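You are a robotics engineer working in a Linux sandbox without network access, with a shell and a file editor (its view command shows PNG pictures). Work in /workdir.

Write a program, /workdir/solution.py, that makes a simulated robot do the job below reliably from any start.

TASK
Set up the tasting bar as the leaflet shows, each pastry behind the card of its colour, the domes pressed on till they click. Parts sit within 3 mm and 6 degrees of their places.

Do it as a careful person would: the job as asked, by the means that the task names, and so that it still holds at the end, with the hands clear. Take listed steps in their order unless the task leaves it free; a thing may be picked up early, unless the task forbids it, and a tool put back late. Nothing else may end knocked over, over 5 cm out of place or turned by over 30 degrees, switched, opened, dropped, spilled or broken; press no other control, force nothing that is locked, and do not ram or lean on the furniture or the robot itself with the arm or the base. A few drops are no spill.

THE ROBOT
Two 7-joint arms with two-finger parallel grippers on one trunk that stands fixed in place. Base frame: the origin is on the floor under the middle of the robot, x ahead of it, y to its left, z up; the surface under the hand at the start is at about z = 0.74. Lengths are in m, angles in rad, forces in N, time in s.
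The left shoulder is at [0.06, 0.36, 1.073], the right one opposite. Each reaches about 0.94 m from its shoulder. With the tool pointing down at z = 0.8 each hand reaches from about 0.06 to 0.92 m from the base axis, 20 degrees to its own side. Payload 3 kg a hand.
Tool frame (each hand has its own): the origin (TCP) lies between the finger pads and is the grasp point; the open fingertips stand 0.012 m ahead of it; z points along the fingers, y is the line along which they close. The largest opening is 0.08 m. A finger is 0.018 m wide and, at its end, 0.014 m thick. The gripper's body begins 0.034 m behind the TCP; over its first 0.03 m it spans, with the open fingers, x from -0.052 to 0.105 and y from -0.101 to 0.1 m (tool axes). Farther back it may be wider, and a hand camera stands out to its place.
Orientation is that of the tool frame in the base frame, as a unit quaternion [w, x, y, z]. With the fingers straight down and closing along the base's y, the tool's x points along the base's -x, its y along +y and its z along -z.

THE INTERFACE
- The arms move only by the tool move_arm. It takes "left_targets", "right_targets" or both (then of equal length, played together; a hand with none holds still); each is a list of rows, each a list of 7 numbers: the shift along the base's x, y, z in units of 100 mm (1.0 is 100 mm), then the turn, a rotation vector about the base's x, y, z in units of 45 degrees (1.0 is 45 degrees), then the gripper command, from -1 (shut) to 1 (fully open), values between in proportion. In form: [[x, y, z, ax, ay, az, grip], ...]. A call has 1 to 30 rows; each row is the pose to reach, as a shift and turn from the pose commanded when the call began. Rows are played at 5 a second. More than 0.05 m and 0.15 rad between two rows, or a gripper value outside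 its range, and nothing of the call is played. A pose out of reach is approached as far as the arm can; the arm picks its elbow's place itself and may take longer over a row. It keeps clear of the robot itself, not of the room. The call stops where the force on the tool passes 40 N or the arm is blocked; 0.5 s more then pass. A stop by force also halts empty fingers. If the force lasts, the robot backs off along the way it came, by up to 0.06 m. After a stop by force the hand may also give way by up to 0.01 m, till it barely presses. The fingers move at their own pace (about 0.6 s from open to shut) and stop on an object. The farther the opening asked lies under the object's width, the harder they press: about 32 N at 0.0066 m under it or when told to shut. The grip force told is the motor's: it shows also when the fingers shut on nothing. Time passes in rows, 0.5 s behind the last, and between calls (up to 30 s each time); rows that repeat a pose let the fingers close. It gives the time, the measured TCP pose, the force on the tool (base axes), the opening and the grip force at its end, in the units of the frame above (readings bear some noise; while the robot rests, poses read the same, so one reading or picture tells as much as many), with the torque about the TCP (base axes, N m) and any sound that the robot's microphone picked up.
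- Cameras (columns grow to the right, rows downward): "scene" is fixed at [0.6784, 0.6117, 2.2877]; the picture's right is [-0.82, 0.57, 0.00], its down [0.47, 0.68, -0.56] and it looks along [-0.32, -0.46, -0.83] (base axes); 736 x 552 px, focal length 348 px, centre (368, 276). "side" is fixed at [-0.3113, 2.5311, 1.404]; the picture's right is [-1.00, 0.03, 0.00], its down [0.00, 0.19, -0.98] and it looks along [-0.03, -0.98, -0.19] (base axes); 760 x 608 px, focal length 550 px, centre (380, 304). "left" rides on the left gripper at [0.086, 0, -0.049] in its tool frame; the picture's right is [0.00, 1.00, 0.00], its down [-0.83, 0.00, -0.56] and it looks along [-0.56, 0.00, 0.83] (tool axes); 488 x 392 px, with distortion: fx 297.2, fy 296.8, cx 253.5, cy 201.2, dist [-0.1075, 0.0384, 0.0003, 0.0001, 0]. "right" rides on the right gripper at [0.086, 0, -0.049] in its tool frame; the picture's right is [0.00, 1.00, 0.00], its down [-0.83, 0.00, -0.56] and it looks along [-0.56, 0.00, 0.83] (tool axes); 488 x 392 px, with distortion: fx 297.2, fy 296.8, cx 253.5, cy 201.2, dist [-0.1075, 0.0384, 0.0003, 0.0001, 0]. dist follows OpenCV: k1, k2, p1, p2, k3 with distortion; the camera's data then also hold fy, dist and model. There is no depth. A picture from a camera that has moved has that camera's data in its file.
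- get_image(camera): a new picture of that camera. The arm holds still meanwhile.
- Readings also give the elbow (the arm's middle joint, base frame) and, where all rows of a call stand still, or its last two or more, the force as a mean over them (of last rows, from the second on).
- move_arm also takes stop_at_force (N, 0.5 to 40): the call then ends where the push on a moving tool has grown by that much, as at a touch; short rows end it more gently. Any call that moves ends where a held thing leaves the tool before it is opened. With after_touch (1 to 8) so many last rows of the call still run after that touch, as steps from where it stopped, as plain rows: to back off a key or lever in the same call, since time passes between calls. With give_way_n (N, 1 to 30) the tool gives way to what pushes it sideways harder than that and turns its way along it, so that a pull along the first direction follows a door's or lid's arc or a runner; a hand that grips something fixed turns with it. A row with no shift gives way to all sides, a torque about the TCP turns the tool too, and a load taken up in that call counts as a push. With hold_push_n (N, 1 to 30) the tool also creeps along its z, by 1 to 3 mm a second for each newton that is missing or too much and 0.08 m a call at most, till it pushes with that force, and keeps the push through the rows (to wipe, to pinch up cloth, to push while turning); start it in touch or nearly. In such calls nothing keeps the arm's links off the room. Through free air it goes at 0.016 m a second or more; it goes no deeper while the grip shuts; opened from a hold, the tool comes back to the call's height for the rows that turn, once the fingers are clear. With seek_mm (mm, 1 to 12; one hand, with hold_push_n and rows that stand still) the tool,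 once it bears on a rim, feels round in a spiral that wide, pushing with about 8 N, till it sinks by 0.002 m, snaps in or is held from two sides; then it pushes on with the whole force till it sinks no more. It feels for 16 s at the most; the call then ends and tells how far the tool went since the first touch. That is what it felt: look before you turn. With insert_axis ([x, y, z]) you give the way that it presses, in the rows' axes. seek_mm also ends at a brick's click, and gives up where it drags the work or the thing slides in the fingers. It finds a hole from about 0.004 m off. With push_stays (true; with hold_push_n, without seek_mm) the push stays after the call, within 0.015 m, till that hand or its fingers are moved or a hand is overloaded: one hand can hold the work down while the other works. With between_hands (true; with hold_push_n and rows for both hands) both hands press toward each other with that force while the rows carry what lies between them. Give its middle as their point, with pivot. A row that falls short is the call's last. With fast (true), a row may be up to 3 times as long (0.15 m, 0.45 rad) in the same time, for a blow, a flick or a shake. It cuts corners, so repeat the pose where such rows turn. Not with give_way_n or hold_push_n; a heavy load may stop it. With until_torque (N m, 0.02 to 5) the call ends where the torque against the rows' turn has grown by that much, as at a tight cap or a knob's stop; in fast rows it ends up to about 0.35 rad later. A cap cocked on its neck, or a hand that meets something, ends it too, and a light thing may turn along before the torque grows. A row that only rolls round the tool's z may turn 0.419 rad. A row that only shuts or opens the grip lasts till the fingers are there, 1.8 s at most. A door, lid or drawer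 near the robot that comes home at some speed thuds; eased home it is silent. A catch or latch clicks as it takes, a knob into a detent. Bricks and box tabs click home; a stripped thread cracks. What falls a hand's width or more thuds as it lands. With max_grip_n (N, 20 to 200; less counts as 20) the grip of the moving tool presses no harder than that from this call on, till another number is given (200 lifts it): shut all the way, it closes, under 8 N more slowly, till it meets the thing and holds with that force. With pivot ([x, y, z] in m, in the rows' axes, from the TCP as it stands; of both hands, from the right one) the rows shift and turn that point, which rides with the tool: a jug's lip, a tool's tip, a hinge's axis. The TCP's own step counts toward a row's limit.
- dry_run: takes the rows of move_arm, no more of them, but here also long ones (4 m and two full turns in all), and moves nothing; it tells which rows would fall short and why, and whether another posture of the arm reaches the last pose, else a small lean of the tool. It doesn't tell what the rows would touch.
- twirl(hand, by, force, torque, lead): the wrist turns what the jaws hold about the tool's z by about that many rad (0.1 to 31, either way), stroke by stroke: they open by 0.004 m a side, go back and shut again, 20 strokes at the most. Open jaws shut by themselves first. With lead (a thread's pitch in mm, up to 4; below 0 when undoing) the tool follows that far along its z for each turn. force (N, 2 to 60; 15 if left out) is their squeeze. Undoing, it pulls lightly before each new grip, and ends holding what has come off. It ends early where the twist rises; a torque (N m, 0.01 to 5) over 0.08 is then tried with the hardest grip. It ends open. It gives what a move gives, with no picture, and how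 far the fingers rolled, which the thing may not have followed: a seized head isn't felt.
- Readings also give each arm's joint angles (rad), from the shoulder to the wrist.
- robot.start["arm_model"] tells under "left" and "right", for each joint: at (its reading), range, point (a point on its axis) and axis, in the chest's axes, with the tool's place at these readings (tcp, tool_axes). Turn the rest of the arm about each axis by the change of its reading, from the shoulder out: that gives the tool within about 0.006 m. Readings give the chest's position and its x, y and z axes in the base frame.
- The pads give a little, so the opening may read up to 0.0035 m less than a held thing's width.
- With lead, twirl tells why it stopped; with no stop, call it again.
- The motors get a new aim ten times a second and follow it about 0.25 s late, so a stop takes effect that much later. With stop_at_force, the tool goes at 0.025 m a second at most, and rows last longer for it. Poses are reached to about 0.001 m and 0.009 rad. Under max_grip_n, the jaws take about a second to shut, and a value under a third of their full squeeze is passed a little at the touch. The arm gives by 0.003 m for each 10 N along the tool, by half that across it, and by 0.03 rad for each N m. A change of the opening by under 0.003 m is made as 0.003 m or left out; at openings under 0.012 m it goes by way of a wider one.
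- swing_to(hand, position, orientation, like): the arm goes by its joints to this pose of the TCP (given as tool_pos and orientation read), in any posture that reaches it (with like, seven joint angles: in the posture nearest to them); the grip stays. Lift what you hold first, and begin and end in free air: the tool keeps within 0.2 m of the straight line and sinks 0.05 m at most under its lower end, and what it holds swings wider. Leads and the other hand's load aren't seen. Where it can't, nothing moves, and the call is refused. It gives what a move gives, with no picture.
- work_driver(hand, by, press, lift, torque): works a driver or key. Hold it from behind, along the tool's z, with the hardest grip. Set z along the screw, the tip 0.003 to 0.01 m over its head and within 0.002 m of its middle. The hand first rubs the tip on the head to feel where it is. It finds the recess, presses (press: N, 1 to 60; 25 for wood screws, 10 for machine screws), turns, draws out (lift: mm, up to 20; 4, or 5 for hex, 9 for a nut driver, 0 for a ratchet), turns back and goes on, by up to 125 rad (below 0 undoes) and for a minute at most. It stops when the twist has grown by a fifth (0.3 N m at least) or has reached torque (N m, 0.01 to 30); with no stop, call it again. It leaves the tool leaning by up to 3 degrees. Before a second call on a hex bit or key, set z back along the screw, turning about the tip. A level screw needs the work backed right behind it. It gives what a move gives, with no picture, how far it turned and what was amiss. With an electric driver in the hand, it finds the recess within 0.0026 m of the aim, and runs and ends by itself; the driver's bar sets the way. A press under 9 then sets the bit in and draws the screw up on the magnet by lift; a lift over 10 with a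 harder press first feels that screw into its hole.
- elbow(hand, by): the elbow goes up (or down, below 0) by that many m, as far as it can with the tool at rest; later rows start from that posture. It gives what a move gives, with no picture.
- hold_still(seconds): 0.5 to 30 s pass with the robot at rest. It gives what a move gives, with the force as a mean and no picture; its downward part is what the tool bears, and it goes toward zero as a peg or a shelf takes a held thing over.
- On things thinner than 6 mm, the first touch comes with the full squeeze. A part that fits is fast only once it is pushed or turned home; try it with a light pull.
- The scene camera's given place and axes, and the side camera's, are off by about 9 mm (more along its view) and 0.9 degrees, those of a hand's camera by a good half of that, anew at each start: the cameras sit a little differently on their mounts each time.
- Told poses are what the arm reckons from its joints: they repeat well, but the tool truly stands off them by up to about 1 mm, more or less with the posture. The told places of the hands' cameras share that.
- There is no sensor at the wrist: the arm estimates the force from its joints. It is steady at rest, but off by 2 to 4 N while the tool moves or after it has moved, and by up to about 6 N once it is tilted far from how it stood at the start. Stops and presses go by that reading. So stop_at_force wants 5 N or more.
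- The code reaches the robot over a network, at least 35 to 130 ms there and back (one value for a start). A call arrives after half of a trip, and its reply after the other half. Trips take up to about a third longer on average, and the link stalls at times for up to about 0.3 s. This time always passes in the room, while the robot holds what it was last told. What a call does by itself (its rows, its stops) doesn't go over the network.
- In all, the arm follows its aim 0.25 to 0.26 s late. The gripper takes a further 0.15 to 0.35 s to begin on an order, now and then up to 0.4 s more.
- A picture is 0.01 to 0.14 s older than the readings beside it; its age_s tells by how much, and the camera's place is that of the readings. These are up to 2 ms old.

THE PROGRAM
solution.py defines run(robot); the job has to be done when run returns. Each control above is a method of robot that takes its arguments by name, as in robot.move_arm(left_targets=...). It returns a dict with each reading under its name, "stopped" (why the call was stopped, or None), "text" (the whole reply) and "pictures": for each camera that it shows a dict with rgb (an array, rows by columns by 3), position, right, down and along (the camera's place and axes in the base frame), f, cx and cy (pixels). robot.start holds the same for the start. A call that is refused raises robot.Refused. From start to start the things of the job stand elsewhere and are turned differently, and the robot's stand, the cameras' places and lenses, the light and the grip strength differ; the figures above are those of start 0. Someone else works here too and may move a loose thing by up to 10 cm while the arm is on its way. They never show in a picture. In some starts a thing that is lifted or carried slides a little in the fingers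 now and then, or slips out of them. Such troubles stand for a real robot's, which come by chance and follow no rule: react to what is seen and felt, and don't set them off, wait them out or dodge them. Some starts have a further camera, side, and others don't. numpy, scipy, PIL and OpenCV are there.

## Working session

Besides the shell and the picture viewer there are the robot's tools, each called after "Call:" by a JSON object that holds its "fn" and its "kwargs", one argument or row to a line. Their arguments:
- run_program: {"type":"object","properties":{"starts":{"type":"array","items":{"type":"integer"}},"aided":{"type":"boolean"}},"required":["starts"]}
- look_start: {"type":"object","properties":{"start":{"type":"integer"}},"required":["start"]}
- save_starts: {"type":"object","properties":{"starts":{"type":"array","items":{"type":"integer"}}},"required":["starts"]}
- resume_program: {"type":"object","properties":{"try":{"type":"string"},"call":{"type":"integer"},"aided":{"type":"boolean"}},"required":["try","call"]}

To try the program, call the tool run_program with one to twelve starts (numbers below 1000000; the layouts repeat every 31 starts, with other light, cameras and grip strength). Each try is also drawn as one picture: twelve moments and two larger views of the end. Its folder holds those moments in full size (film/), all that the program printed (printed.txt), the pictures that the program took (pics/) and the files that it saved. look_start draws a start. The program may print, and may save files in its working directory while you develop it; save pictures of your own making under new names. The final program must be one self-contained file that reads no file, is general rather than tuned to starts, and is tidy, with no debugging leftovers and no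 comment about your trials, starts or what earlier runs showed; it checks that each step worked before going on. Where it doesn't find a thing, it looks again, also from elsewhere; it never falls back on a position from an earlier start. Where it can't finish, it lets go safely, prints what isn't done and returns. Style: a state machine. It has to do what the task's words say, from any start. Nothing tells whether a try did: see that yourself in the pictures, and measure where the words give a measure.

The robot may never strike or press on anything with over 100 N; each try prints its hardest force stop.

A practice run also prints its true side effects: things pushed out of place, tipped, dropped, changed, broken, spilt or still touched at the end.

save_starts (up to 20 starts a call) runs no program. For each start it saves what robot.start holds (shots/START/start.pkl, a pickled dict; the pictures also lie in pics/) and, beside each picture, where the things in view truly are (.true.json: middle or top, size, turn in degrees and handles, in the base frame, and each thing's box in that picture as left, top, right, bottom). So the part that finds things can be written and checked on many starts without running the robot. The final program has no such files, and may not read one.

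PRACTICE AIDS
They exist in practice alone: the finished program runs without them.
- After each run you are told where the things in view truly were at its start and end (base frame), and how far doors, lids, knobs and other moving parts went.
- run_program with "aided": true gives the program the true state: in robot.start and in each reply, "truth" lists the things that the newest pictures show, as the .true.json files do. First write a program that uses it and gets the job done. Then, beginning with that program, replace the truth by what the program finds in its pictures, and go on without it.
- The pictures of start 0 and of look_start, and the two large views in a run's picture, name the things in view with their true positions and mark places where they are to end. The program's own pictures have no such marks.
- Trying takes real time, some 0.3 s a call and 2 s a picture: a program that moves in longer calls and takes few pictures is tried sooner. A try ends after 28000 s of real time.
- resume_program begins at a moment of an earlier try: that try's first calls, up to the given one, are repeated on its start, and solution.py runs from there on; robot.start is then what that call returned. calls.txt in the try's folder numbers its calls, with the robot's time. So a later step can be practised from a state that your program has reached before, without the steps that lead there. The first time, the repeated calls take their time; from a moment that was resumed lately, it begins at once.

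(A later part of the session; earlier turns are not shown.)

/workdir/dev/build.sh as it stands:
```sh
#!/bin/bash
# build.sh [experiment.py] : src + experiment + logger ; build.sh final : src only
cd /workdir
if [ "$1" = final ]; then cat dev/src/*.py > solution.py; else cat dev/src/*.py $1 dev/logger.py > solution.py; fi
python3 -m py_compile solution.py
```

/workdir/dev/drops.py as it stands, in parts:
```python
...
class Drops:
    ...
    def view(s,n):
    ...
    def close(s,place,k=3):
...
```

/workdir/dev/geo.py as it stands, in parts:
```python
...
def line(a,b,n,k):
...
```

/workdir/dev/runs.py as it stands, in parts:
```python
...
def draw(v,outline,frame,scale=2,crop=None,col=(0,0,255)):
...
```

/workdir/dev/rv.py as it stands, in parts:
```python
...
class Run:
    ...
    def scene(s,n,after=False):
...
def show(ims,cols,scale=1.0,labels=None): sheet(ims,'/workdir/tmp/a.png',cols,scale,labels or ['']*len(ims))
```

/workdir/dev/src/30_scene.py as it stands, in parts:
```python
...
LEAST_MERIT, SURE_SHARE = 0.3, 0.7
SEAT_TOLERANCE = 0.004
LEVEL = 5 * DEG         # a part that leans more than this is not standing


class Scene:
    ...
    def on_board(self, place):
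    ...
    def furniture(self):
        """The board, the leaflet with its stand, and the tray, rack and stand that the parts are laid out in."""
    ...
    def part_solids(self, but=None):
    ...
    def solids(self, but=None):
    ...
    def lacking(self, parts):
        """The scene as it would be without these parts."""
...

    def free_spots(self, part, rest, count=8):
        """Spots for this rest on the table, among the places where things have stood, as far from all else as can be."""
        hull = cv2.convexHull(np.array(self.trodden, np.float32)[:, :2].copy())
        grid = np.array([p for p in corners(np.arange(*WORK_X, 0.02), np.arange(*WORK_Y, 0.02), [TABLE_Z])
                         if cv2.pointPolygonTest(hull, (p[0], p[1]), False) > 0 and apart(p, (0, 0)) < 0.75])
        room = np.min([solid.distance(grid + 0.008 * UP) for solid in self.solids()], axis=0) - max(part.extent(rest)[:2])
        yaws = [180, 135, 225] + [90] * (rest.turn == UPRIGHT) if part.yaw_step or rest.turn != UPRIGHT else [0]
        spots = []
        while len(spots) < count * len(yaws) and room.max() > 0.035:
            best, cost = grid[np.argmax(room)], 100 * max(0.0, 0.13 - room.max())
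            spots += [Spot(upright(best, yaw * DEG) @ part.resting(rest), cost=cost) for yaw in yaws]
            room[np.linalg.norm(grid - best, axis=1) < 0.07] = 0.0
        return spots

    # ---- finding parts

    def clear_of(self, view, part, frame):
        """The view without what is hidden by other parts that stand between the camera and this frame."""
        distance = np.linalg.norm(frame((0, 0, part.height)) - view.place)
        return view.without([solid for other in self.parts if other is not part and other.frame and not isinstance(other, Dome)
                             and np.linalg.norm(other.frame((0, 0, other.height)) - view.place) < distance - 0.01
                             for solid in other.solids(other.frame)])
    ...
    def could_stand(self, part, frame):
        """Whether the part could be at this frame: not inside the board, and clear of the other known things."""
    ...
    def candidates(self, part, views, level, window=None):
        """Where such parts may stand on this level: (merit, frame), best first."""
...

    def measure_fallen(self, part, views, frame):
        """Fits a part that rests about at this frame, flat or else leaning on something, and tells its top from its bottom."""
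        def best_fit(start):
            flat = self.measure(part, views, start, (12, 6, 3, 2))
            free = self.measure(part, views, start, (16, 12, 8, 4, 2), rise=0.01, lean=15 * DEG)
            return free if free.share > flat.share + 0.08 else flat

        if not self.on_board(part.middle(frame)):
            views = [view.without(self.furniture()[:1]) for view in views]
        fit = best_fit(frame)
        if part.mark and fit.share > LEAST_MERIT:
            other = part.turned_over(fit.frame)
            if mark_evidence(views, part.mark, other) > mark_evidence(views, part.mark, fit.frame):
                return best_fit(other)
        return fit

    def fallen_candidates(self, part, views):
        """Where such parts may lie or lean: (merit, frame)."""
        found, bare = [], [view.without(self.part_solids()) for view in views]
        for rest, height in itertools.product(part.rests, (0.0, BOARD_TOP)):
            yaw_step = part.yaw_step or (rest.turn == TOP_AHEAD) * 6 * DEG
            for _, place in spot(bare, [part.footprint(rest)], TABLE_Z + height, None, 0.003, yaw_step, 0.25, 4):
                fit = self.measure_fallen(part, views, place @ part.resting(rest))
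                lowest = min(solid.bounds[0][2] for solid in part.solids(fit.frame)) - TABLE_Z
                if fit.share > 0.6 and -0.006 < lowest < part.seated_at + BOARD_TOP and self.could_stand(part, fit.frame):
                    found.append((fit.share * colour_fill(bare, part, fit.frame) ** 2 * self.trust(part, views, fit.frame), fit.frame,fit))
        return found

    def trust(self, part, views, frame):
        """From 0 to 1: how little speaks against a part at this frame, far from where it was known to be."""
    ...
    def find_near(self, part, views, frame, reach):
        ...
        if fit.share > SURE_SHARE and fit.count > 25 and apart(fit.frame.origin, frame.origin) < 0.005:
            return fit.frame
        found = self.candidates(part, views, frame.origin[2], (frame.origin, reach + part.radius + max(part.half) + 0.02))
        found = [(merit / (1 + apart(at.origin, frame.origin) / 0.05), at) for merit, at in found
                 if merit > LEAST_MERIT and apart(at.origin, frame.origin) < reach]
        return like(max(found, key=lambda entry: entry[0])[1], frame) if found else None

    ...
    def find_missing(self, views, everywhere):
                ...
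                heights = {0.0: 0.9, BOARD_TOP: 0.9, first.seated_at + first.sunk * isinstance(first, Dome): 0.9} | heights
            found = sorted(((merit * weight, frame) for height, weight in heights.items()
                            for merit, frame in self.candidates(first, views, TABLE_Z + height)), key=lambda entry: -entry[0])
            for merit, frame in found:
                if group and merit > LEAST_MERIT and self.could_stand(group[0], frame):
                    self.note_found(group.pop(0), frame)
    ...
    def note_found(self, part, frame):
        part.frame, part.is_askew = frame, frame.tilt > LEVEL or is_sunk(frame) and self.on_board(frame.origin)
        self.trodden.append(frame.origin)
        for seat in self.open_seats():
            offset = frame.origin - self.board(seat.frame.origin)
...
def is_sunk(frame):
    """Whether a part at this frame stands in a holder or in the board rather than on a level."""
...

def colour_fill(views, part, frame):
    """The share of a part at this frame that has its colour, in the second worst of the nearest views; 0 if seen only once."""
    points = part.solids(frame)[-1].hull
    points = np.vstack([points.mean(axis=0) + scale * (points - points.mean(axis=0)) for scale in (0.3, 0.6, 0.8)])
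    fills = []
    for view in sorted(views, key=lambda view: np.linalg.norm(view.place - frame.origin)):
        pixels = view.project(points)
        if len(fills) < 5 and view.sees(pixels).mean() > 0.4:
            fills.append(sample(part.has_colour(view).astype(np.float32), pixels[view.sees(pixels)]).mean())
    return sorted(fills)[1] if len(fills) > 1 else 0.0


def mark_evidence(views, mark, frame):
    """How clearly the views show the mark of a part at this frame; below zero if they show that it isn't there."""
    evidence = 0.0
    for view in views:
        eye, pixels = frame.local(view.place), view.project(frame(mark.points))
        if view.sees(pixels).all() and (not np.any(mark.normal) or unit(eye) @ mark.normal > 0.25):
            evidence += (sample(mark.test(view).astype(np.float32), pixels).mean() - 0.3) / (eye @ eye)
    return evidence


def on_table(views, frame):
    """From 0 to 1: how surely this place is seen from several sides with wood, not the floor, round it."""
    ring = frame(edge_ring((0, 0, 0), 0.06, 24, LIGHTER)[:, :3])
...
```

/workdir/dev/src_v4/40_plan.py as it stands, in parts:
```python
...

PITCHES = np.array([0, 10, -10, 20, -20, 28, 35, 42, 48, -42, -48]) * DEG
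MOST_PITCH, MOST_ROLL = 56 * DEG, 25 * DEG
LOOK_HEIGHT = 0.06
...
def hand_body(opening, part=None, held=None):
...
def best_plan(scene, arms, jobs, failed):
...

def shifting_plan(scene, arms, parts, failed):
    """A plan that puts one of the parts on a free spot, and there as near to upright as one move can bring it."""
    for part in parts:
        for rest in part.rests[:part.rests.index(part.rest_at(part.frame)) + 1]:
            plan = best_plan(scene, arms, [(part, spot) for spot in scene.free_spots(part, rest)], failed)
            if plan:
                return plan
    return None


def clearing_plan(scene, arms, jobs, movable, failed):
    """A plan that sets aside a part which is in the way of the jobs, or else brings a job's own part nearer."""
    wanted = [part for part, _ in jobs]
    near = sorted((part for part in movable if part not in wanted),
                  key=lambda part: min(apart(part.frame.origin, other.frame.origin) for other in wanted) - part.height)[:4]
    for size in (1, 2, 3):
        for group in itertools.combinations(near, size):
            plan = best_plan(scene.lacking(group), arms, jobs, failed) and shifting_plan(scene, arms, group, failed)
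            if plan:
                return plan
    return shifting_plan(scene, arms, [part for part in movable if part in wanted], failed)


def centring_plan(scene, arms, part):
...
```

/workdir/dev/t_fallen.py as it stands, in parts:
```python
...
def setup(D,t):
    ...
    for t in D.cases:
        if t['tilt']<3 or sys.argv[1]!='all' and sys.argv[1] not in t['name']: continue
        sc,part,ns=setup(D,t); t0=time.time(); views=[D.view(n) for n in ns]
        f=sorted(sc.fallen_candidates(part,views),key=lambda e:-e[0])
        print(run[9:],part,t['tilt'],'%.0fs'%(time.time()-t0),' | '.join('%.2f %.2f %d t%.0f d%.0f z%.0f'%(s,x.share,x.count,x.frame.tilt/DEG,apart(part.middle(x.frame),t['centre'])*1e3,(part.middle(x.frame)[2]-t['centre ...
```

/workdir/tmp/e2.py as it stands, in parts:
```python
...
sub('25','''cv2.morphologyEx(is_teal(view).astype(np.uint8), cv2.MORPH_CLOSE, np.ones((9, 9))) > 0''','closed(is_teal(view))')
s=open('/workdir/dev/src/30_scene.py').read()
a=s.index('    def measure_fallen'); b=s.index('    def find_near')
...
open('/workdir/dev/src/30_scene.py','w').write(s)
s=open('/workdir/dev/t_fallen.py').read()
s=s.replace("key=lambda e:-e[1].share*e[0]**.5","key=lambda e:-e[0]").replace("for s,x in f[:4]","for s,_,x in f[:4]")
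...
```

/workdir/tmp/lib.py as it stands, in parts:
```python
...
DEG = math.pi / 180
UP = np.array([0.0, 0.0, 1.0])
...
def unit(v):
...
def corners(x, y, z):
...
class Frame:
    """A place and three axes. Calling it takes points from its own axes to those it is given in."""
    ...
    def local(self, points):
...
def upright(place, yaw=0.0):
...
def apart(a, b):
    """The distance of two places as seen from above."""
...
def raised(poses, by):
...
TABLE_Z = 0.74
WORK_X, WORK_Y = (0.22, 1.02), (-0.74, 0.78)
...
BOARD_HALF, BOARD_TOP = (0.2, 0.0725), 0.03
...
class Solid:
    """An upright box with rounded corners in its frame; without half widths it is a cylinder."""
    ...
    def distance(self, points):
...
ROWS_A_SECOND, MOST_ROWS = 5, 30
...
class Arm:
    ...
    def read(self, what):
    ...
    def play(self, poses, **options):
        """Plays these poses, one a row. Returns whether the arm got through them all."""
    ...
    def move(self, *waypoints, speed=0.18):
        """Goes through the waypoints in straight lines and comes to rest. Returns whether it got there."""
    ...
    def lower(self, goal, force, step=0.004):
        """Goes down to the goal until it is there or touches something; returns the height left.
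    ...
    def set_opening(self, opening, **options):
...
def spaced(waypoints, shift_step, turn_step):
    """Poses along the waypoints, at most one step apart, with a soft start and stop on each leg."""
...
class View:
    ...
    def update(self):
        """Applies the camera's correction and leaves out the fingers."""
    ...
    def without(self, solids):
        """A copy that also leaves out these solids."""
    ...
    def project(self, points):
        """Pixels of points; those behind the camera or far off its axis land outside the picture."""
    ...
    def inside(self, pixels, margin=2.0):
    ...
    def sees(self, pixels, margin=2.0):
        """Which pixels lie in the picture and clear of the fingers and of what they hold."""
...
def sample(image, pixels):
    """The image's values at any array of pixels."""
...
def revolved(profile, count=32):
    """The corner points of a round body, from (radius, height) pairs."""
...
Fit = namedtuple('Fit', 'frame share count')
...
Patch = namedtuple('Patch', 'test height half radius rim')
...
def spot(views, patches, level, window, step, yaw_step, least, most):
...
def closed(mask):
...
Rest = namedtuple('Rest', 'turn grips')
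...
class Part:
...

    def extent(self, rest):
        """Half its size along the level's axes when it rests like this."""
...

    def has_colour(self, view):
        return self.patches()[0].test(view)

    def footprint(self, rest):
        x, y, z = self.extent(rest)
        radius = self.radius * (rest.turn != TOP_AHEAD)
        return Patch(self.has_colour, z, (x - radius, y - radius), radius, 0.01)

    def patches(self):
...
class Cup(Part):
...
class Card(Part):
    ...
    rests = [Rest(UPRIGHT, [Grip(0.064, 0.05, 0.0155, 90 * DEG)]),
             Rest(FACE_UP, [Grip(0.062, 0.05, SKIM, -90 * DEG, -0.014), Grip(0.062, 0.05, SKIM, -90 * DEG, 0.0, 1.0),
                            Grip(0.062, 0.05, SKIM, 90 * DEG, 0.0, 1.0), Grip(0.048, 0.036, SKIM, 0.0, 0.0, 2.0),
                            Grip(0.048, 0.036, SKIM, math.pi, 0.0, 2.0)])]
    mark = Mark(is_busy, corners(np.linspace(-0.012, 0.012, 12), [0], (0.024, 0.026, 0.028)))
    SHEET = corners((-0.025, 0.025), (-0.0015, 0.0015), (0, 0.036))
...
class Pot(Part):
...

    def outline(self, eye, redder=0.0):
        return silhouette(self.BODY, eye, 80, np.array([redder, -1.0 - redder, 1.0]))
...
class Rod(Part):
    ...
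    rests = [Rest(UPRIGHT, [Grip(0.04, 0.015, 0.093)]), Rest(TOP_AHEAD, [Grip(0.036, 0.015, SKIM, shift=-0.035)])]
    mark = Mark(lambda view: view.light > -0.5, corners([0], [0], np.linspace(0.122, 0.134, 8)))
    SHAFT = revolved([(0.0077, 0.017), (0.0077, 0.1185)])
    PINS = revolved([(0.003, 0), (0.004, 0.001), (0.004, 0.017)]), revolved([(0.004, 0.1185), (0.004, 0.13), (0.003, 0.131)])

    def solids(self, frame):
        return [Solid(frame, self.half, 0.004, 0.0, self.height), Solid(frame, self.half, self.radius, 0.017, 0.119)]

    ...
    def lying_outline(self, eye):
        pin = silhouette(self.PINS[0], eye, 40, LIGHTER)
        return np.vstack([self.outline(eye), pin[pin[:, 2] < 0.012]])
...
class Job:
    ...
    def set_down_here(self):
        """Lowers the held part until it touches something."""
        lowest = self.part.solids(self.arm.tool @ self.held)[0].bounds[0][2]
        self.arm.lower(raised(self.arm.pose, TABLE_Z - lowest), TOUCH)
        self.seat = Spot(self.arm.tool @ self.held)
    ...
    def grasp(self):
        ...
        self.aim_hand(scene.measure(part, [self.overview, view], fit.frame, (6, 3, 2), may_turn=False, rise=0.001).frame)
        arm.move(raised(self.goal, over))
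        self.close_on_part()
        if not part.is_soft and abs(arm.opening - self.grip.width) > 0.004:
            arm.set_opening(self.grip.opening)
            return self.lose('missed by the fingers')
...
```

View /workdir/tmp/a.png

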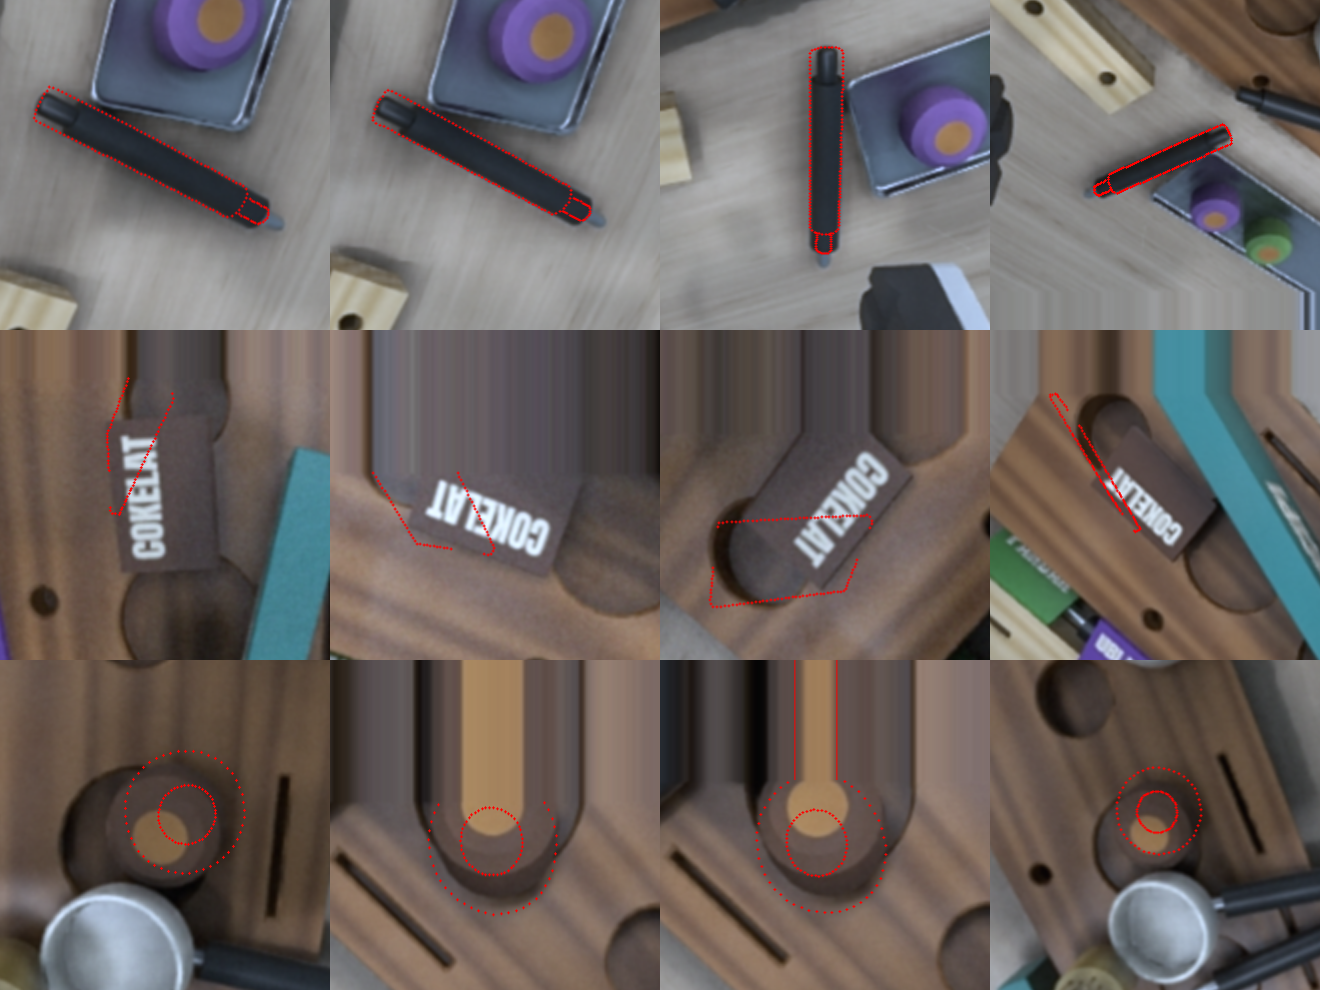

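```bash
cd /workdir; cat > tmp/pin.py <<'EOF'
import sys; sys.path.insert(0,"/workdir/dev")
from t_fallen import *
D=Drops('027_start0'); t=[t for t in D.cases if 'rod' in t['name']][1]; sc,part,ns=setup(D,t); views=[D.view(n) for n in ns]
best=None
for y in range(0,360,10):
    f=sc.measure(part,views,upright((*t['centre'][:2],.74),y*DEG)@part.resting(part.rests[1]),(8,4,2))
    if not best or f.count>best.count: best=f
print(best.share,part.middle(best.frame),t['centre'])
ims=[]
for n in D.close(t['centre'],3):
    v=D.view(n); fr=best.frame; eye=fr.local(v.place); side=unit(np.cross(UP,eye))
    z,w=np.meshgrid(np.arange(-.01,.141,.000125),np.arange(-.012,.012,.000125))
    im=sample(bgr(v,230),v.project(fr(z[...,None]*UP+w[...,None]*side)))
    for zz in (0,.017,.1185,.131): cv2.line(im,(int((zz+.01)*8000),0),(int((zz+.01)*8000),191),(0,0,255))
    for ww in (-.005,.005,-.004,.004): cv2.line(im,(0,int((ww+.012)*8000)),(70,int((ww+.012)*8000)),(0,255,0)); cv2.line(im,(1140,int((ww+.012)*8000)),(1207,int((ww+.012)*8000)),(0,255,0))
    ims.append(im)
show(ims,1)
EOF
python3 tmp/pin.py
```

```text
0.9326424870466321 [0.82697822 0.16993614 0.748     ] [0.827, 0.17, 0.748]
```

View /workdir/tmp/a.png

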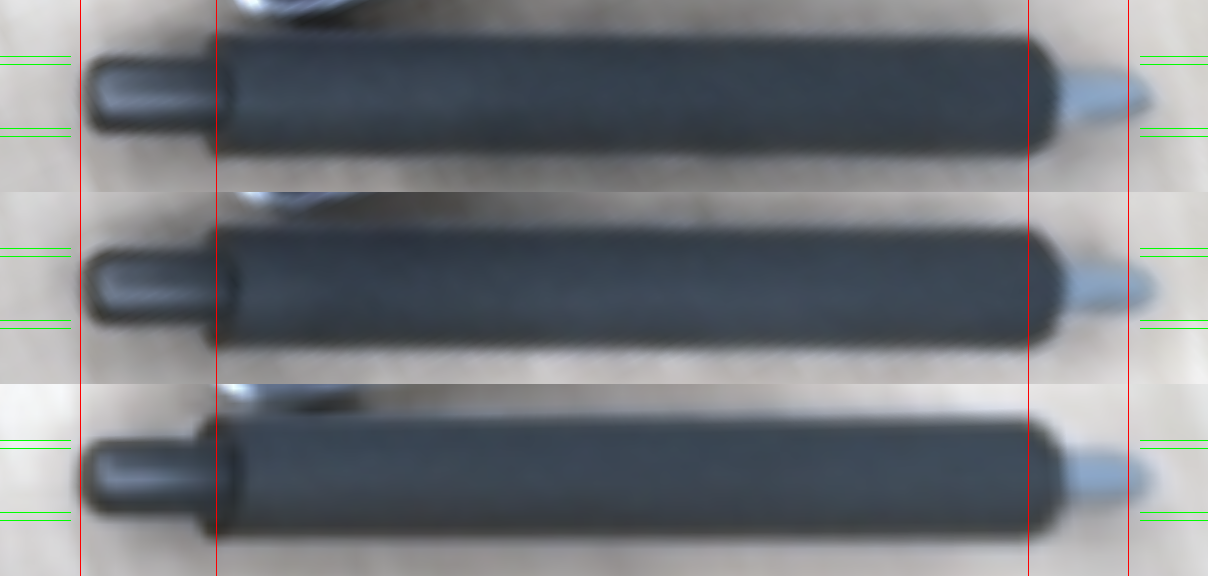

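```bash
cd /workdir; cat > tmp/e3.py <<'EOF'
import sys; sys.path.insert(0,'/workdir/tmp')
from sub import sub
sub('25','''    mark = Mark(lambda view: view.light > -0.5, corners([0], [0], np.linspace(0.122, 0.134, 8)))
''','')
sub('25','''    PINS = revolved([(0.003, 0), (0.004, 0.001), (0.004, 0.017)]), revolved([(0.004, 0.1185), (0.004, 0.13), (0.003, 0.131)])
''','''    FOOT = revolved([(0.0037, 0), (0.0047, 0.001), (0.0047, 0.017)])
''')
sub('25','self.PINS[0]','self.FOOT',0)
sub('25','Solid(frame, self.half, 0.004, 0.0, self.height), Solid','Solid(frame, self.half, 0.0047, 0.0, self.height), Solid')
sub('25','''        return Patch(self.has_colour, z, (x - radius, y - radius), radius, 0.01)
''','''        return self.patches() if rest.turn == UPRIGHT else [Patch(self.has_colour, z, (x - radius, y - radius), radius, 0.01)]
''')
sub('25','''    def footprint(self, rest):
''','''    def resting_patches(self, rest):
''')
s=open('/workdir/dev/src/30_scene.py').read()
a=s.index('    def measure_fallen'); b=s.index('    def trust')
s=s[:a]+'''    def measure_fallen(self, part, views, frame):
        """Fits a part that rests about at this frame, flat or else leaning on something, either way up."""
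        def best_fit(start):
            flat = self.measure(part, views, start, (12, 6, 3, 2))
            free = self.measure(part, views, start, (16, 12, 8, 4, 2), rise=0.01, lean=15 * DEG)
            return max(flat, free._replace(share=free.share - 0.08), key=lambda fit: fit.share)

        if not self.on_board(part.middle(frame)):
            views = [view.without(self.furniture()[:1]) for view in views]
        fits = [best_fit(frame)]
        if len(part.rests) > 1 and fits[0].share > LEAST_MERIT:
            fits.append(best_fit(part.turned_over(fits[0].frame)))
        return max(fits, key=lambda fit: fit.share + mark_evidence(views, part.mark, fit.frame))

    def fallen_candidates(self, part, views):
        """Where such parts may lie or lean: (merit, frame)."""
        found, bare = [], [view.without(self.part_solids()) for view in views]
        for rest, height in itertools.product(part.rests, (0.0, BOARD_TOP, part.seated_at)):
            yaw_step = part.yaw_step or (rest.turn == TOP_AHEAD) * 6 * DEG
            for _, place in spot(bare, part.resting_patches(rest), TABLE_Z + height, None, 0.003, yaw_step, 0.2, 4):
                frame, share, _ = self.measure_fallen(part, views, place @ part.resting(rest))
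                lowest = min(solid.bounds[0][2] for solid in part.solids(frame)) - TABLE_Z
                if share > 0.55 and -0.006 < lowest < part.seated_at + BOARD_TOP and self.could_stand(part, frame):
                    found.append((share * colour_fill(bare, part, frame) * self.trust(part, views, frame), frame))
        return found

'''+s[b:]
a=s.index('def colour_fill'); b=s.index('def on_table')
s=s[:a]+'''def colour_fill(views, part, frame):
    """From 0 to 1: how well the part's colour fills this frame in the nearest views; 0 if it is seen only once."""
    points = part.solids(frame)[-1].hull
    points = np.vstack([points.mean(axis=0) + scale * (points - points.mean(axis=0)) for scale in (0.3, 0.6, 0.8)])
    fills = []
    for view in sorted(views, key=lambda view: np.linalg.norm(view.place - frame.origin)):
        pixels = view.project(points)
        if len(fills) < 5 and view.sees(pixels).mean() > 0.4:
            fills.append(sample(part.has_colour(view).astype(np.float32), pixels[view.sees(pixels)]).mean())
    return float(np.clip(2 * np.mean(fills) - 0.8, 0, 1)) if len(fills) > 1 else 0.0


def mark_evidence(views, mark, frame):
    """How clearly the views show the mark of a part at this frame; below zero if they show that it isn't there."""
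    votes, weights = 0.0, 1e-9
    for view in views if mark else ():
        eye, pixels = frame.local(view.place), view.project(frame(mark.points))
        if view.sees(pixels).all() and (not np.any(mark.normal) or unit(eye) @ mark.normal > 0.25):
            votes += (sample(mark.test(view).astype(np.float32), pixels).mean() - 0.35) / (eye @ eye)
            weights += 1 / (eye @ eye)
    return votes / weights


'''+s[b:]
s=s.replace('''            found = sorted(((merit * weight, frame) for height, weight in heights.items()
                            for merit, frame in self.candidates(first, views, TABLE_Z + height)), key=lambda entry: -entry[0])
            for merit, frame in found:
''','''            found = [(merit * weight, frame) for height, weight in heights.items()
                     for merit, frame in self.candidates(first, views, TABLE_Z + height)]
            if everywhere:
                found += [(0.8 * merit, frame) for merit, frame in self.fallen_candidates(first, views)]
            for merit, frame in sorted(found, key=lambda entry: -entry[0]):
''')
s=s.replace('''        part.frame, part.is_askew = frame, frame.tilt > LEVEL or is_sunk(frame) and self.on_board(frame.origin)
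        self.trodden.append(frame.origin)
''','''        part.frame = frame = upright(frame.origin, frame.yaw) if frame.tilt < LEVEL else frame
        part.is_askew = frame.tilt > LEVEL or is_sunk(frame) and self.on_board(frame.origin)
        self.trodden.append(part.middle(frame))
''')
s=s.replace('''            return fit.frame
        found = self.candidates(part, views, frame.origin[2]''','''            return fit.frame
        if frame.tilt > LEVEL:
            fit = self.measure(part, views, frame, (20, 12, 6, 3, 2))
            return fit.frame if fit.share > 0.5 and fit.count > 20 and apart(fit.frame.origin, frame.origin) < reach else None
        found = self.candidates(part, views, frame.origin[2]''')
open('/workdir/dev/src/30_scene.py','w').write(s)
s=open('/workdir/dev/t_fallen.py').read()
a=s.index("        sc,part,ns=setup(D,t); t0")
s=s[:a]+'''        sc,part,ns=setup(D,t); t0=time.time(); views=[D.view(n) for n in ns]
        f=sorted([(.8*m,x,'f') for m,x in sc.fallen_candidates(part,views)]+[(.9*m,x,'u') for h in {0,BOARD_TOP,part.seated_at,part.stands_at} for m,x in sc.candidates(part,views,.74+h)],key=lambda e:-e[0])
        print(run[9:],part,t['tilt'],'%.0fs'%(time.time()-t0),' | '.join('%s%.2f t%.0f d%.0f z%.0f'%(k,s,x.tilt/DEG,apart(part.middle(x),t['centre'])*1e3,(part.middle(x)[2]-t['centre'][2])*1e3) for s,x,k in f[:4] if s>.15),flush=True)
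        if f and f[0][0]>.3 and t['tilt']>45:
            v=D.view(D.close(t['centre'],1)[0]); x=f[0][1]; im=draw(v,part.lying_outline(x.local(v.place)),x,1); cv2.circle(im,tuple(v.project(x((0,0,part.height))).round().astype(int).tolist()),4,(255,0,0),-1)
            r=max(110,int(part.height*1700),int(part.half[0]*3000)); cv2.imwrite('/workdir/tmp/f_%s_%d.png'%(run,D.cases.index(t)),cv2.resize(cv2.getRectSubPix(im,(r,r),tuple(map(float,v.project(part.middle(x))))),(170,170)))
'''
s=s.replace("if t['tilt']<3 or sys.argv[1]!='all' and","if sys.argv[1]!='all' and")
open('/workdir/dev/t_fallen.py','w').write(s)
EOF
python3 tmp/e3.py; rm -f tmp/f_*.png
(python3 dev/t_fallen.py all 027_start0 027_start6 > tmp/o1 2>&1 & python3 dev/t_fallen.py all 027_start19 027_start4 > tmp/o2 2>&1; wait); cat tmp/o1 tmp/o2; python3 - <<'EOF'
import sys; sys.path.insert(0,'/workdir/dev')
from rv import *
fs=sorted(glob.glob('/workdir/tmp/f_*.png')); show([cv2.imread(f) for f in fs],8,1.0,[f[-10:-4] for f in fs])
EOF
```

```text
0 brown pastry 180 16s 
0 brown card 90 16s u0.32 t0 d150 z17 | u0.32 t0 d123 z27 | u0.30 t0 d200 z17 | u0.28 t0 d144 z27
0 dome 0 4s 
0 purple card 0 15s u0.18 t0 d33 z0 | u0.17 t0 d29 z0
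0 cup 0 5s 
0 cup 0 4s 
0 rod 90 24s f0.72 t90 d140 z-30 | f0.72 t90 d140 z-30 | f0.70 t90 d2 z-1 | f0.70 t90 d2 z0
0 rod 90 18s f0.72 t90 d140 z30 | f0.69 t90 d0 z0 | f0.68 t90 d141 z30 | u0.19 t0 d905 z66
0 sign 0 21s 
0 toothpick pot 0 9s 
0 yellow pastry 0 17s 
0 yellow card 85 12s f0.76 t86 d1 z-0 | f0.76 t86 d1 z-0 | f0.75 t90 d1 z-2 | f0.72 t84 d2 z-1
6 brown pastry 0 23s 
6 brown card 90 14s u0.47 t0 d153 z-3 | u0.44 t0 d181 z-3 | u0.41 t0 d915 z-3 | u0.36 t0 d295 z-3
6 dome 0 4s 
6 dome 134 4s 
6 green card 123 9s f0.46 t128 d1 z1 | f0.45 t125 d0 z1 | f0.45 t126 d0 z1 | u0.18 t0 d8 z17
6 purple card 76 11s f0.80 t72 d0 z1 | f0.80 t71 d0 z1 | f0.80 t71 d0 z1 | f0.57 t46 d4 z8
6 cup 0 4s 
6 cup 0 4s 
6 rod 90 19s u0.22 t0 d804 z57 | u0.20 t0 d802 z66 | u0.19 t0 d819 z66 | u0.19 t0 d819 z57
6 rod 0 19s u0.22 t0 d668 z0 | u0.20 t0 d666 z8 | u0.19 t0 d681 z8 | u0.19 t0 d681 z0
6 sign 0 19s 
6 toothpick pot 0 11s 
6 yellow pastry 0 17s 
19 brown pastry 19 21s f0.53 t20 d1 z2 | f0.53 t20 d0 z2 | f0.52 t20 d0 z2 | f0.52 t20 d0 z2
19 dome 0 4s u0.22 t0 d3 z-10 | u0.17 t0 d10 z-18
19 dome 0 6s u0.23 t0 d431 z39
19 green pastry 160 20s f0.58 t171 d1 z1 | f0.58 t171 d1 z2 | f0.58 t171 d1 z2 | f0.56 t132 d1 z5
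19 green card 90 12s f0.70 t90 d0 z0 | f0.65 t90 d0 z1 | f0.65 t90 d0 z1 | u0.20 t0 d14 z17
19 purple card 90 15s f0.80 t87 d1 z1 | f0.80 t87 d1 z1 | f0.80 t87 d1 z1 | f0.80 t90 d1 z0
19 cup 0 7s 
19 cup 0 4s 
19 rod 0 16s u0.39 t0 d0 z1 | u0.29 t0 d0 z-15
19 rod 0 15s 
19 sign 90 27s f0.45 t90 d1 z0 | f0.42 t91 d0 z-0 | f0.31 t90 d123 z0 | f0.28 t90 d97 z-0
19 toothpick pot 0 9s 
19 yellow card 90 10s f0.80 t90 d1 z-0 | f0.80 t90 d1 z0 | f0.80 t90 d1 z-0 | u0.29 t0 d17 z17
4 brown pastry 19 23s f0.53 t0 d4 z1 | u0.35 t0 d4 z1 | u0.26 t0 d4 z4
4 dome 0 4s 
4 dome 0 4s 
4 green card 90 12s f0.79 t87 d0 z1 | f0.79 t87 d0 z1 | f0.79 t90 d0 z0 | u0.26 t0 d690 z17
4 purple card 90 11s f0.67 t85 d1 z1 | f0.67 t85 d1 z1 | f0.66 t90 d0 z0 | f0.61 t85 d0 z1
4 cup 17 5s f0.64 t17 d1 z1 | f0.64 t18 d1 z1 | f0.63 t18 d1 z1 | u0.39 t0 d2 z-6
4 cup 0 5s f0.63 t17 d144 z6 | f0.63 t20 d144 z7 | u0.29 t0 d145 z0 | u0.23 t0 d144 z-8
4 rod 90 21s f0.59 t90 d33 z0 | f0.54 t89 d33 z2 | u0.24 t0 d720 z35 | u0.21 t0 d721 z27
4 rod 90 25s f0.60 t90 d1 z0 | f0.55 t88 d0 z3 | u0.24 t0 d752 z35 | u0.21 t0 d754 z27
4 sign 0 18s 
4 toothpick pot 0 12s u0.22 t0 d0 z1 | u0.18 t0 d322 z-29 | u0.16 t0 d239 z-29
4 yellow pastry 90 17s f0.74 t90 d0 z-1 | f0.70 t86 d0 z0 | f0.70 t86 d0 z0
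4 yellow card 90 9s f0.80 t90 d0 z0 | f0.80 t90 d0 z0 | f0.80 t90 d0 z0 | u0.24 t0 d720 z17
```

View /workdir/tmp/a.png

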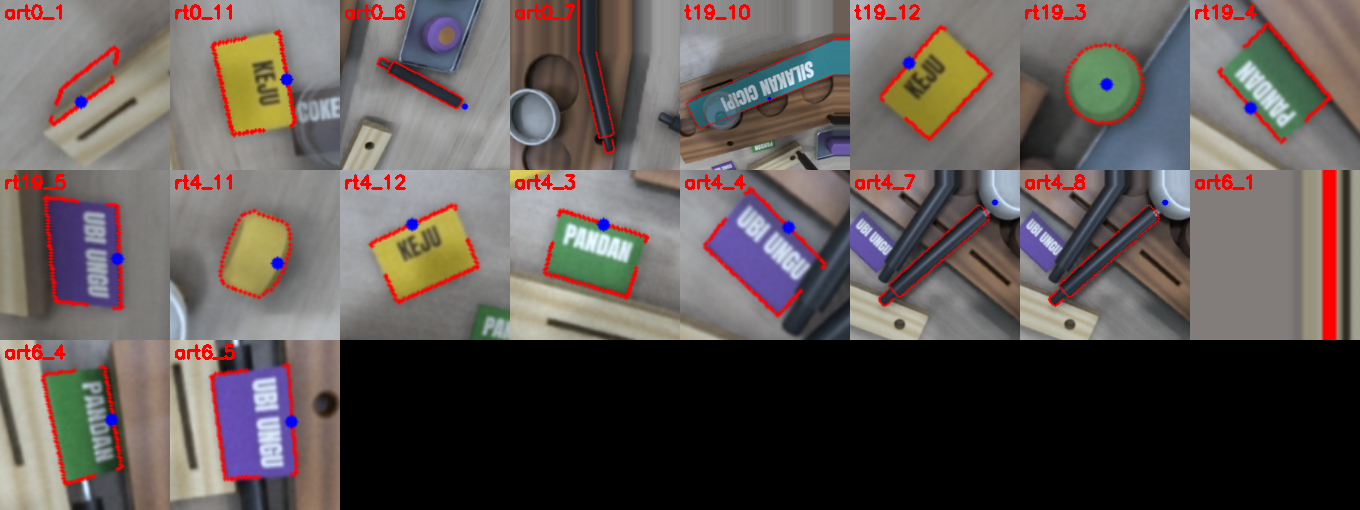

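```bash
cd /workdir; cat > tmp/e4.py <<'EOF'
import sys; sys.path.insert(0,'/workdir/tmp')
from sub import sub
s=open('/workdir/dev/src/30_scene.py').read()
a=s.index('    def measure_fallen'); b=s.index('    def fallen_candidates')
s=s[:a]+'''    def measure_fallen(self, part, views, frame):
        """Fits a part that rests about at this frame, either way up; flat, unless it fits clearly better leaning on something."""
        def best_fit(start):
            fits = self.measure(part, views, start, (12, 6, 3, 2)), self.measure(part, views, start, (16, 12, 8, 4, 2), True, 0.01, 15 * DEG)
            return max((fit._replace(share=fit.share - 0.08 * (abs(part.lowest(fit.frame) - part.lowest(frame)) > 1e-5)) for fit in fits),
                       key=lambda fit: fit.share)

        if not self.on_board(part.middle(frame)):
            views = [view.without(self.furniture()[:1]) for view in views]
        ways_up = [best_fit(frame)]
        if len(part.rests) > 1 and ways_up[0].share > LEAST_MERIT:
            ways_up.append(best_fit(part.turned_over(ways_up[0].frame)))
        return max(ways_up, key=lambda fit: fit.share + mark_evidence(views, part.mark, fit.frame))

'''+s[b:]
s=s.replace('''                lowest = min(solid.bounds[0][2] for solid in part.solids(frame)) - TABLE_Z
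                if share > 0.55 and -0.006 < lowest < part.seated_at + BOARD_TOP and''','''                if share > 0.55 and -0.006 < part.lowest(frame) - TABLE_Z < part.seated_at + BOARD_TOP and''')
open('/workdir/dev/src/30_scene.py','w').write(s)
sub('25','''    def extent(self''','''    def lowest(self, frame):
        return min(solid.bounds[0][2] for solid in self.solids(frame))

    def extent(self''')
sub('50','''        lowest = self.part.solids(self.arm.tool @ self.held)[0].bounds[0][2]
        self.arm.lower(raised(self.arm.pose, TABLE_Z - lowest), TOUCH)''','''        self.arm.lower(raised(self.arm.pose, TABLE_Z - self.part.lowest(self.arm.tool @ self.held)), TOUCH)''')
EOF
python3 tmp/e4.py; cat > tmp/dbg.py <<'EOF'
import sys; sys.path.insert(0,"/workdir/dev")
from t_fallen import *
ims=[];lab=[]
for run,name,k in [('027_start4','yellow bak',0),('027_start4','pot',0),('027_start6','dome',1)]:
    D=Drops(run); t=[t for t in D.cases if name in t['name']][k]; sc,part,ns=setup(D,t); views=[D.view(n) for n in ns]
    bare=[v.without(sc.part_solids()) for v in views]; rest=part.rests[min(len(part.rests)-1,int(t['tilt']>45))]
    lev=.74+.03*(t['centre'][2]>.768)
    f=spot(bare,part.resting_patches(rest),lev,None,.003,6*DEG*(rest.turn!=UPRIGHT),.1,12); f=[(i,s,p) for i,(s,p) in enumerate(f) if apart(p.origin,t['centre'])<.03]
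    print(run,name,[(i,round(s,2),round(apart(p.origin,t['centre'])*1e3)) for i,s,p in f])
    fit=sc.measure_fallen(part,views,f[0][2]@part.resting(rest)) if f else Fit(upright(t['centre']),0,0); print(fit.share,fit.count,colour_fill(bare,part,fit.frame),sc.could_stand(part,fit.frame),fit.frame.tilt/DEG,mark_evidence(views,part.mark,fit.frame),mark_evidence(views,part.mark,part.turned_over(fit.frame)))
    for v in sorted([v for v in views if v.inside(v.project(np.array([t['centre']]))).all()],key=lambda v:np.linalg.norm(v.place-t['centre']))[:6]:
        im=draw(v,part.lying_outline(fit.frame.local(v.place))[::3],fit.frame,2); c=tuple(map(float,2*v.project(np.array(t['centre']))))
        ims.append(cv2.getRectSubPix(im,(220,220),c))
    ims+=[0*ims[0]]*(-len(ims)%6)
show(ims,6)
EOF
python3 tmp/dbg.py
```

```text
027_start4 yellow bak [(0, np.float64(0.83), 1)]
0.925 185 1.0 True 90.0 0.0 -0.34999999403251514
027_start4 pot [(2, np.float64(0.26), 3)]
0.590625 189 0.21982961893081665 True 0.0 -0.028477739921614204 -0.11481557364680149
027_start6 dome [(3, np.float64(0.36), 6)]
0.6070748299319728 101 0.8713975548744202 False 25.834835444836585 0.0 0.0
```

View /workdir/tmp/a.png

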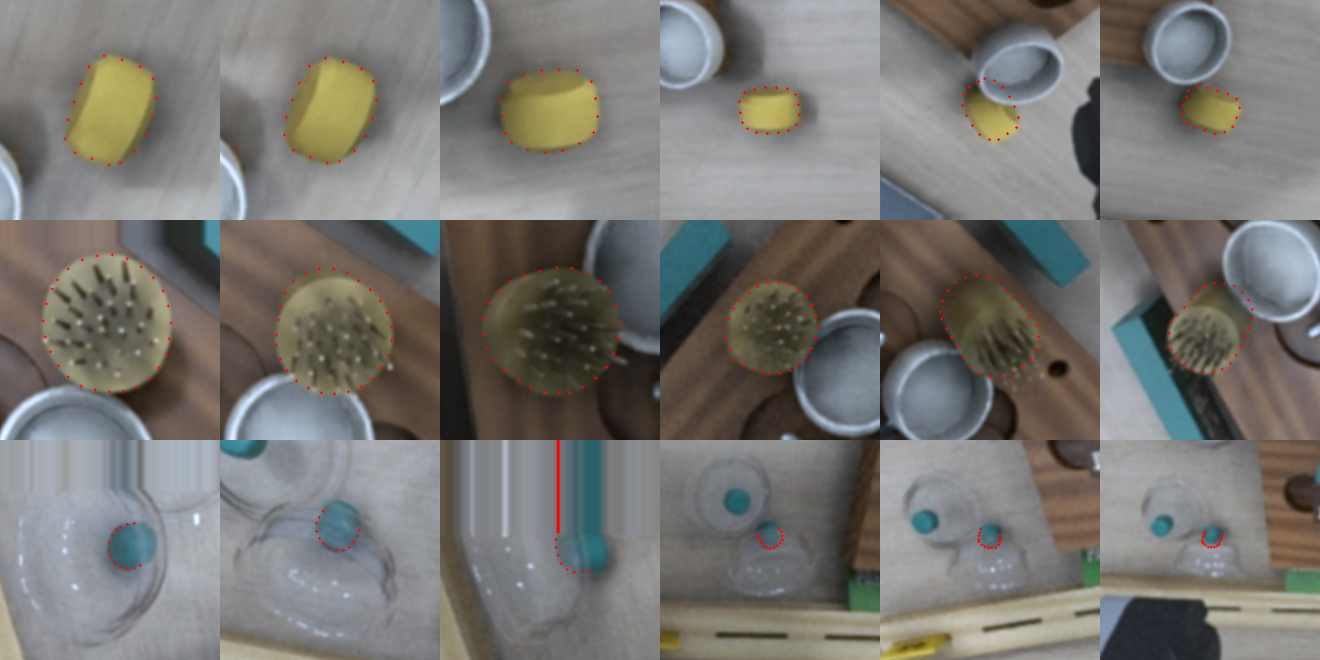

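```bash
cd /workdir; cat > tmp/e5.py <<'EOF'
import sys; sys.path.insert(0,'/workdir/tmp')
from sub import sub
sub('25','''    def outline(self, eye, redder=0.0):''','''    def has_colour(self, view):
        return closed((view.yellow - view.red > 0.13) & (view.red > -0.1))

    def outline(self, eye, redder=0.0):''')
sub('25','''             Rest(FACE_UP, [Grip(0.062, 0.05, SKIM, -90 * DEG, -0.014), Grip(0.062, 0.05, SKIM, -90 * DEG, 0.0, 1.0),
                            Grip(0.062, 0.05, SKIM, 90 * DEG, 0.0, 1.0), Grip(0.048, 0.036, SKIM, 0.0, 0.0, 2.0),
                            Grip(0.048, 0.036, SKIM, math.pi, 0.0, 2.0)])]
''','''             Rest(FACE_UP, [Grip(0.062, 0.05, SKIM, -90 * DEG, -0.012)]
                  + [Grip(width + 0.012, width, SKIM, yaw * DEG, cost=1.0) for width, yaw in ((0.05, 90), (0.05, -90), (0.036, 0), (0.036, 180))])]
''')
s=open('/workdir/dev/src/30_scene.py').read()
a=s.index('    def free_spots'); b=s.index('    # ---- finding parts')
s=s[:a]+'''    def free_spots(self, part, rest, count=8):
        """Spots for this rest on the table, among the places where things have stood, as far from all else as can be.

        A small part may also go on a corner of the board, where a leaning hand has room below it.
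        """
        hull = cv2.convexHull(np.array(self.trodden, np.float32)[:, :2].copy())
        grid = np.array([p for p in corners(np.arange(*WORK_X, 0.02), np.arange(*WORK_Y, 0.02), [TABLE_Z])
                         if cv2.pointPolygonTest(hull, (p[0], p[1]), False) > 0 and apart(p, (0, 0)) < 0.75])
        size, others = max(part.extent(rest)[:2]), self.part_solids(but=part)
        room = np.min([solid.distance(grid + 0.008 * UP) for solid in self.furniture() + others], axis=0) - size
        places = []
        while len(places) < count and room.max() > 0.035:
            best = grid[np.argmax(room)]
            places.append((Frame(best), 100 * max(0.0, 0.13 - room.max())))
            room[np.linalg.norm(grid - best, axis=1) < 0.07] = 0.0
        places += [(self.board @ Frame(ledge), 8.0) for ledge in LEDGES
                   if size < 0.026 and all(solid.distance(self.board(ledge + 0.01 * UP)) > size for solid in others)]
        yaws = np.arange(4) * 90 * DEG if rest.turn in (TOP_AHEAD, FACE_UP) else np.arange(4 if part.yaw_step else 1) * 45 * DEG
        return [Spot(place @ upright((0, 0, 0), yaw) @ part.resting(rest), cost=cost) for place, cost in places for yaw in yaws]

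'''+s[b:]
s=s.replace('''SEAT_TOLERANCE = 0.004
''','''SEAT_TOLERANCE = 0.004
LEDGES = corners((-0.186, 0.186), (-0.042, 0.042), [BOARD_TOP])
''')
open('/workdir/dev/src/30_scene.py','w').write(s)
s=open('/workdir/dev/src/40_plan.py').read()
a=s.index('def shifting_plan'); b=s.index('def clearing_plan')
s=s[:a]+'''def shifting_plan(scene, arms, parts, failed):
    """A plan that puts one of the parts on a free spot: upright, or else so that a further move brings it nearer to that."""
    def leads_on(part, spot, rests):
        moved = copy.copy(part)
        moved.frame = spot.frame
        after = scene.lacking([part])
        after.parts.append(moved)
        return any(best_plan(after, arms, [(moved, onward) for onward in after.free_spots(moved, rest)], []) for rest in rests)

    for part in parts:
        for step, rest in enumerate(part.rests[:part.rests.index(part.rest_at(part.frame)) + 1]):
            jobs = [(part, spot) for spot in scene.free_spots(part, rest)]
            for _ in range(8):
                plan = best_plan(scene, arms, jobs, failed)
                if not plan:
                    break
                if not step or leads_on(part, plan.seat, part.rests[:step]):
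                    return plan
                jobs.remove((part, plan.seat))
    return None


'''+s[b:]
s=s.replace("PITCHES = np.array([0, 10, -10, 20, -20, 28, 35, 42, 48, -42, -48]) * DEG","PITCHES = np.array([0, 10, -10, 20, -20, 28, 35, 42, 48, -42, -48]) * DEG")
open('/workdir/dev/src/40_plan.py','w').write(s)
sub('50','''        arm.move(raised(self.goal, over))
        self.close_on_part()''','''        arm.move(raised(self.goal, over))
        if self.grip.tips == SKIM:
            arm.lower(raised(self.goal, -2 * SKIM), TOUCH, 0.001)
        self.close_on_part()''')
EOF
python3 tmp/e5.py
cat > dev/exp_inject.py <<'EOF'


def run(robot):
    import random
    key = int(abs(robot.start['left_tool_pos'][0]) * 1e5); rnd = random.Random(key + SEED)
    job = Job(robot); sc = job.scene; dropped = set()
    kinds = KINDS[key % len(KINDS)] if isinstance(KINDS, list) else KINDS
    job.given_up.update(s for s in sc.seats if s.kind.name not in kinds)
    carry = Job.carry
    def carry2(self):
        part, arm = self.part, self.arm
        if part in dropped or part.name not in DROP or not isinstance(self.seat, Seat) or rnd.random() > DROP[part.name]: return carry(self)
        dropped.add(part)
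        route = find_route(arm, arm.pose, raised(self.plan.place, LOOK_HEIGHT), sc.solids(), hand_body(arm.opening, part, self.held))
        if route:
            poses = spaced([arm.pose, *route], 0.18 / ROWS_A_SECOND, 0.125)
            k = rnd.randrange(min(2, len(poses) - 1), len(poses))
            if k: arm.play(poses[:k])
        arm.set_opening(self.grip.width + 0.006)
        arm.set_opening(self.grip.width + 0.02)
        return self.lose('TEST DROP')
    Job.carry = carry2
    job.run()
EOF
mkinj(){ (echo; echo "SEED=$1; KINDS=$2; DROP=$3"; cat dev/exp_inject.py) > tmp/exp.py; dev/build.sh tmp/exp.py; }; declare -f mkinj > tmp/fn.sh
mkinj 0 "('card','rod','sign')" "{'card':.6,'rod':1,'sign':1}"; echo built
```

```text
built
```

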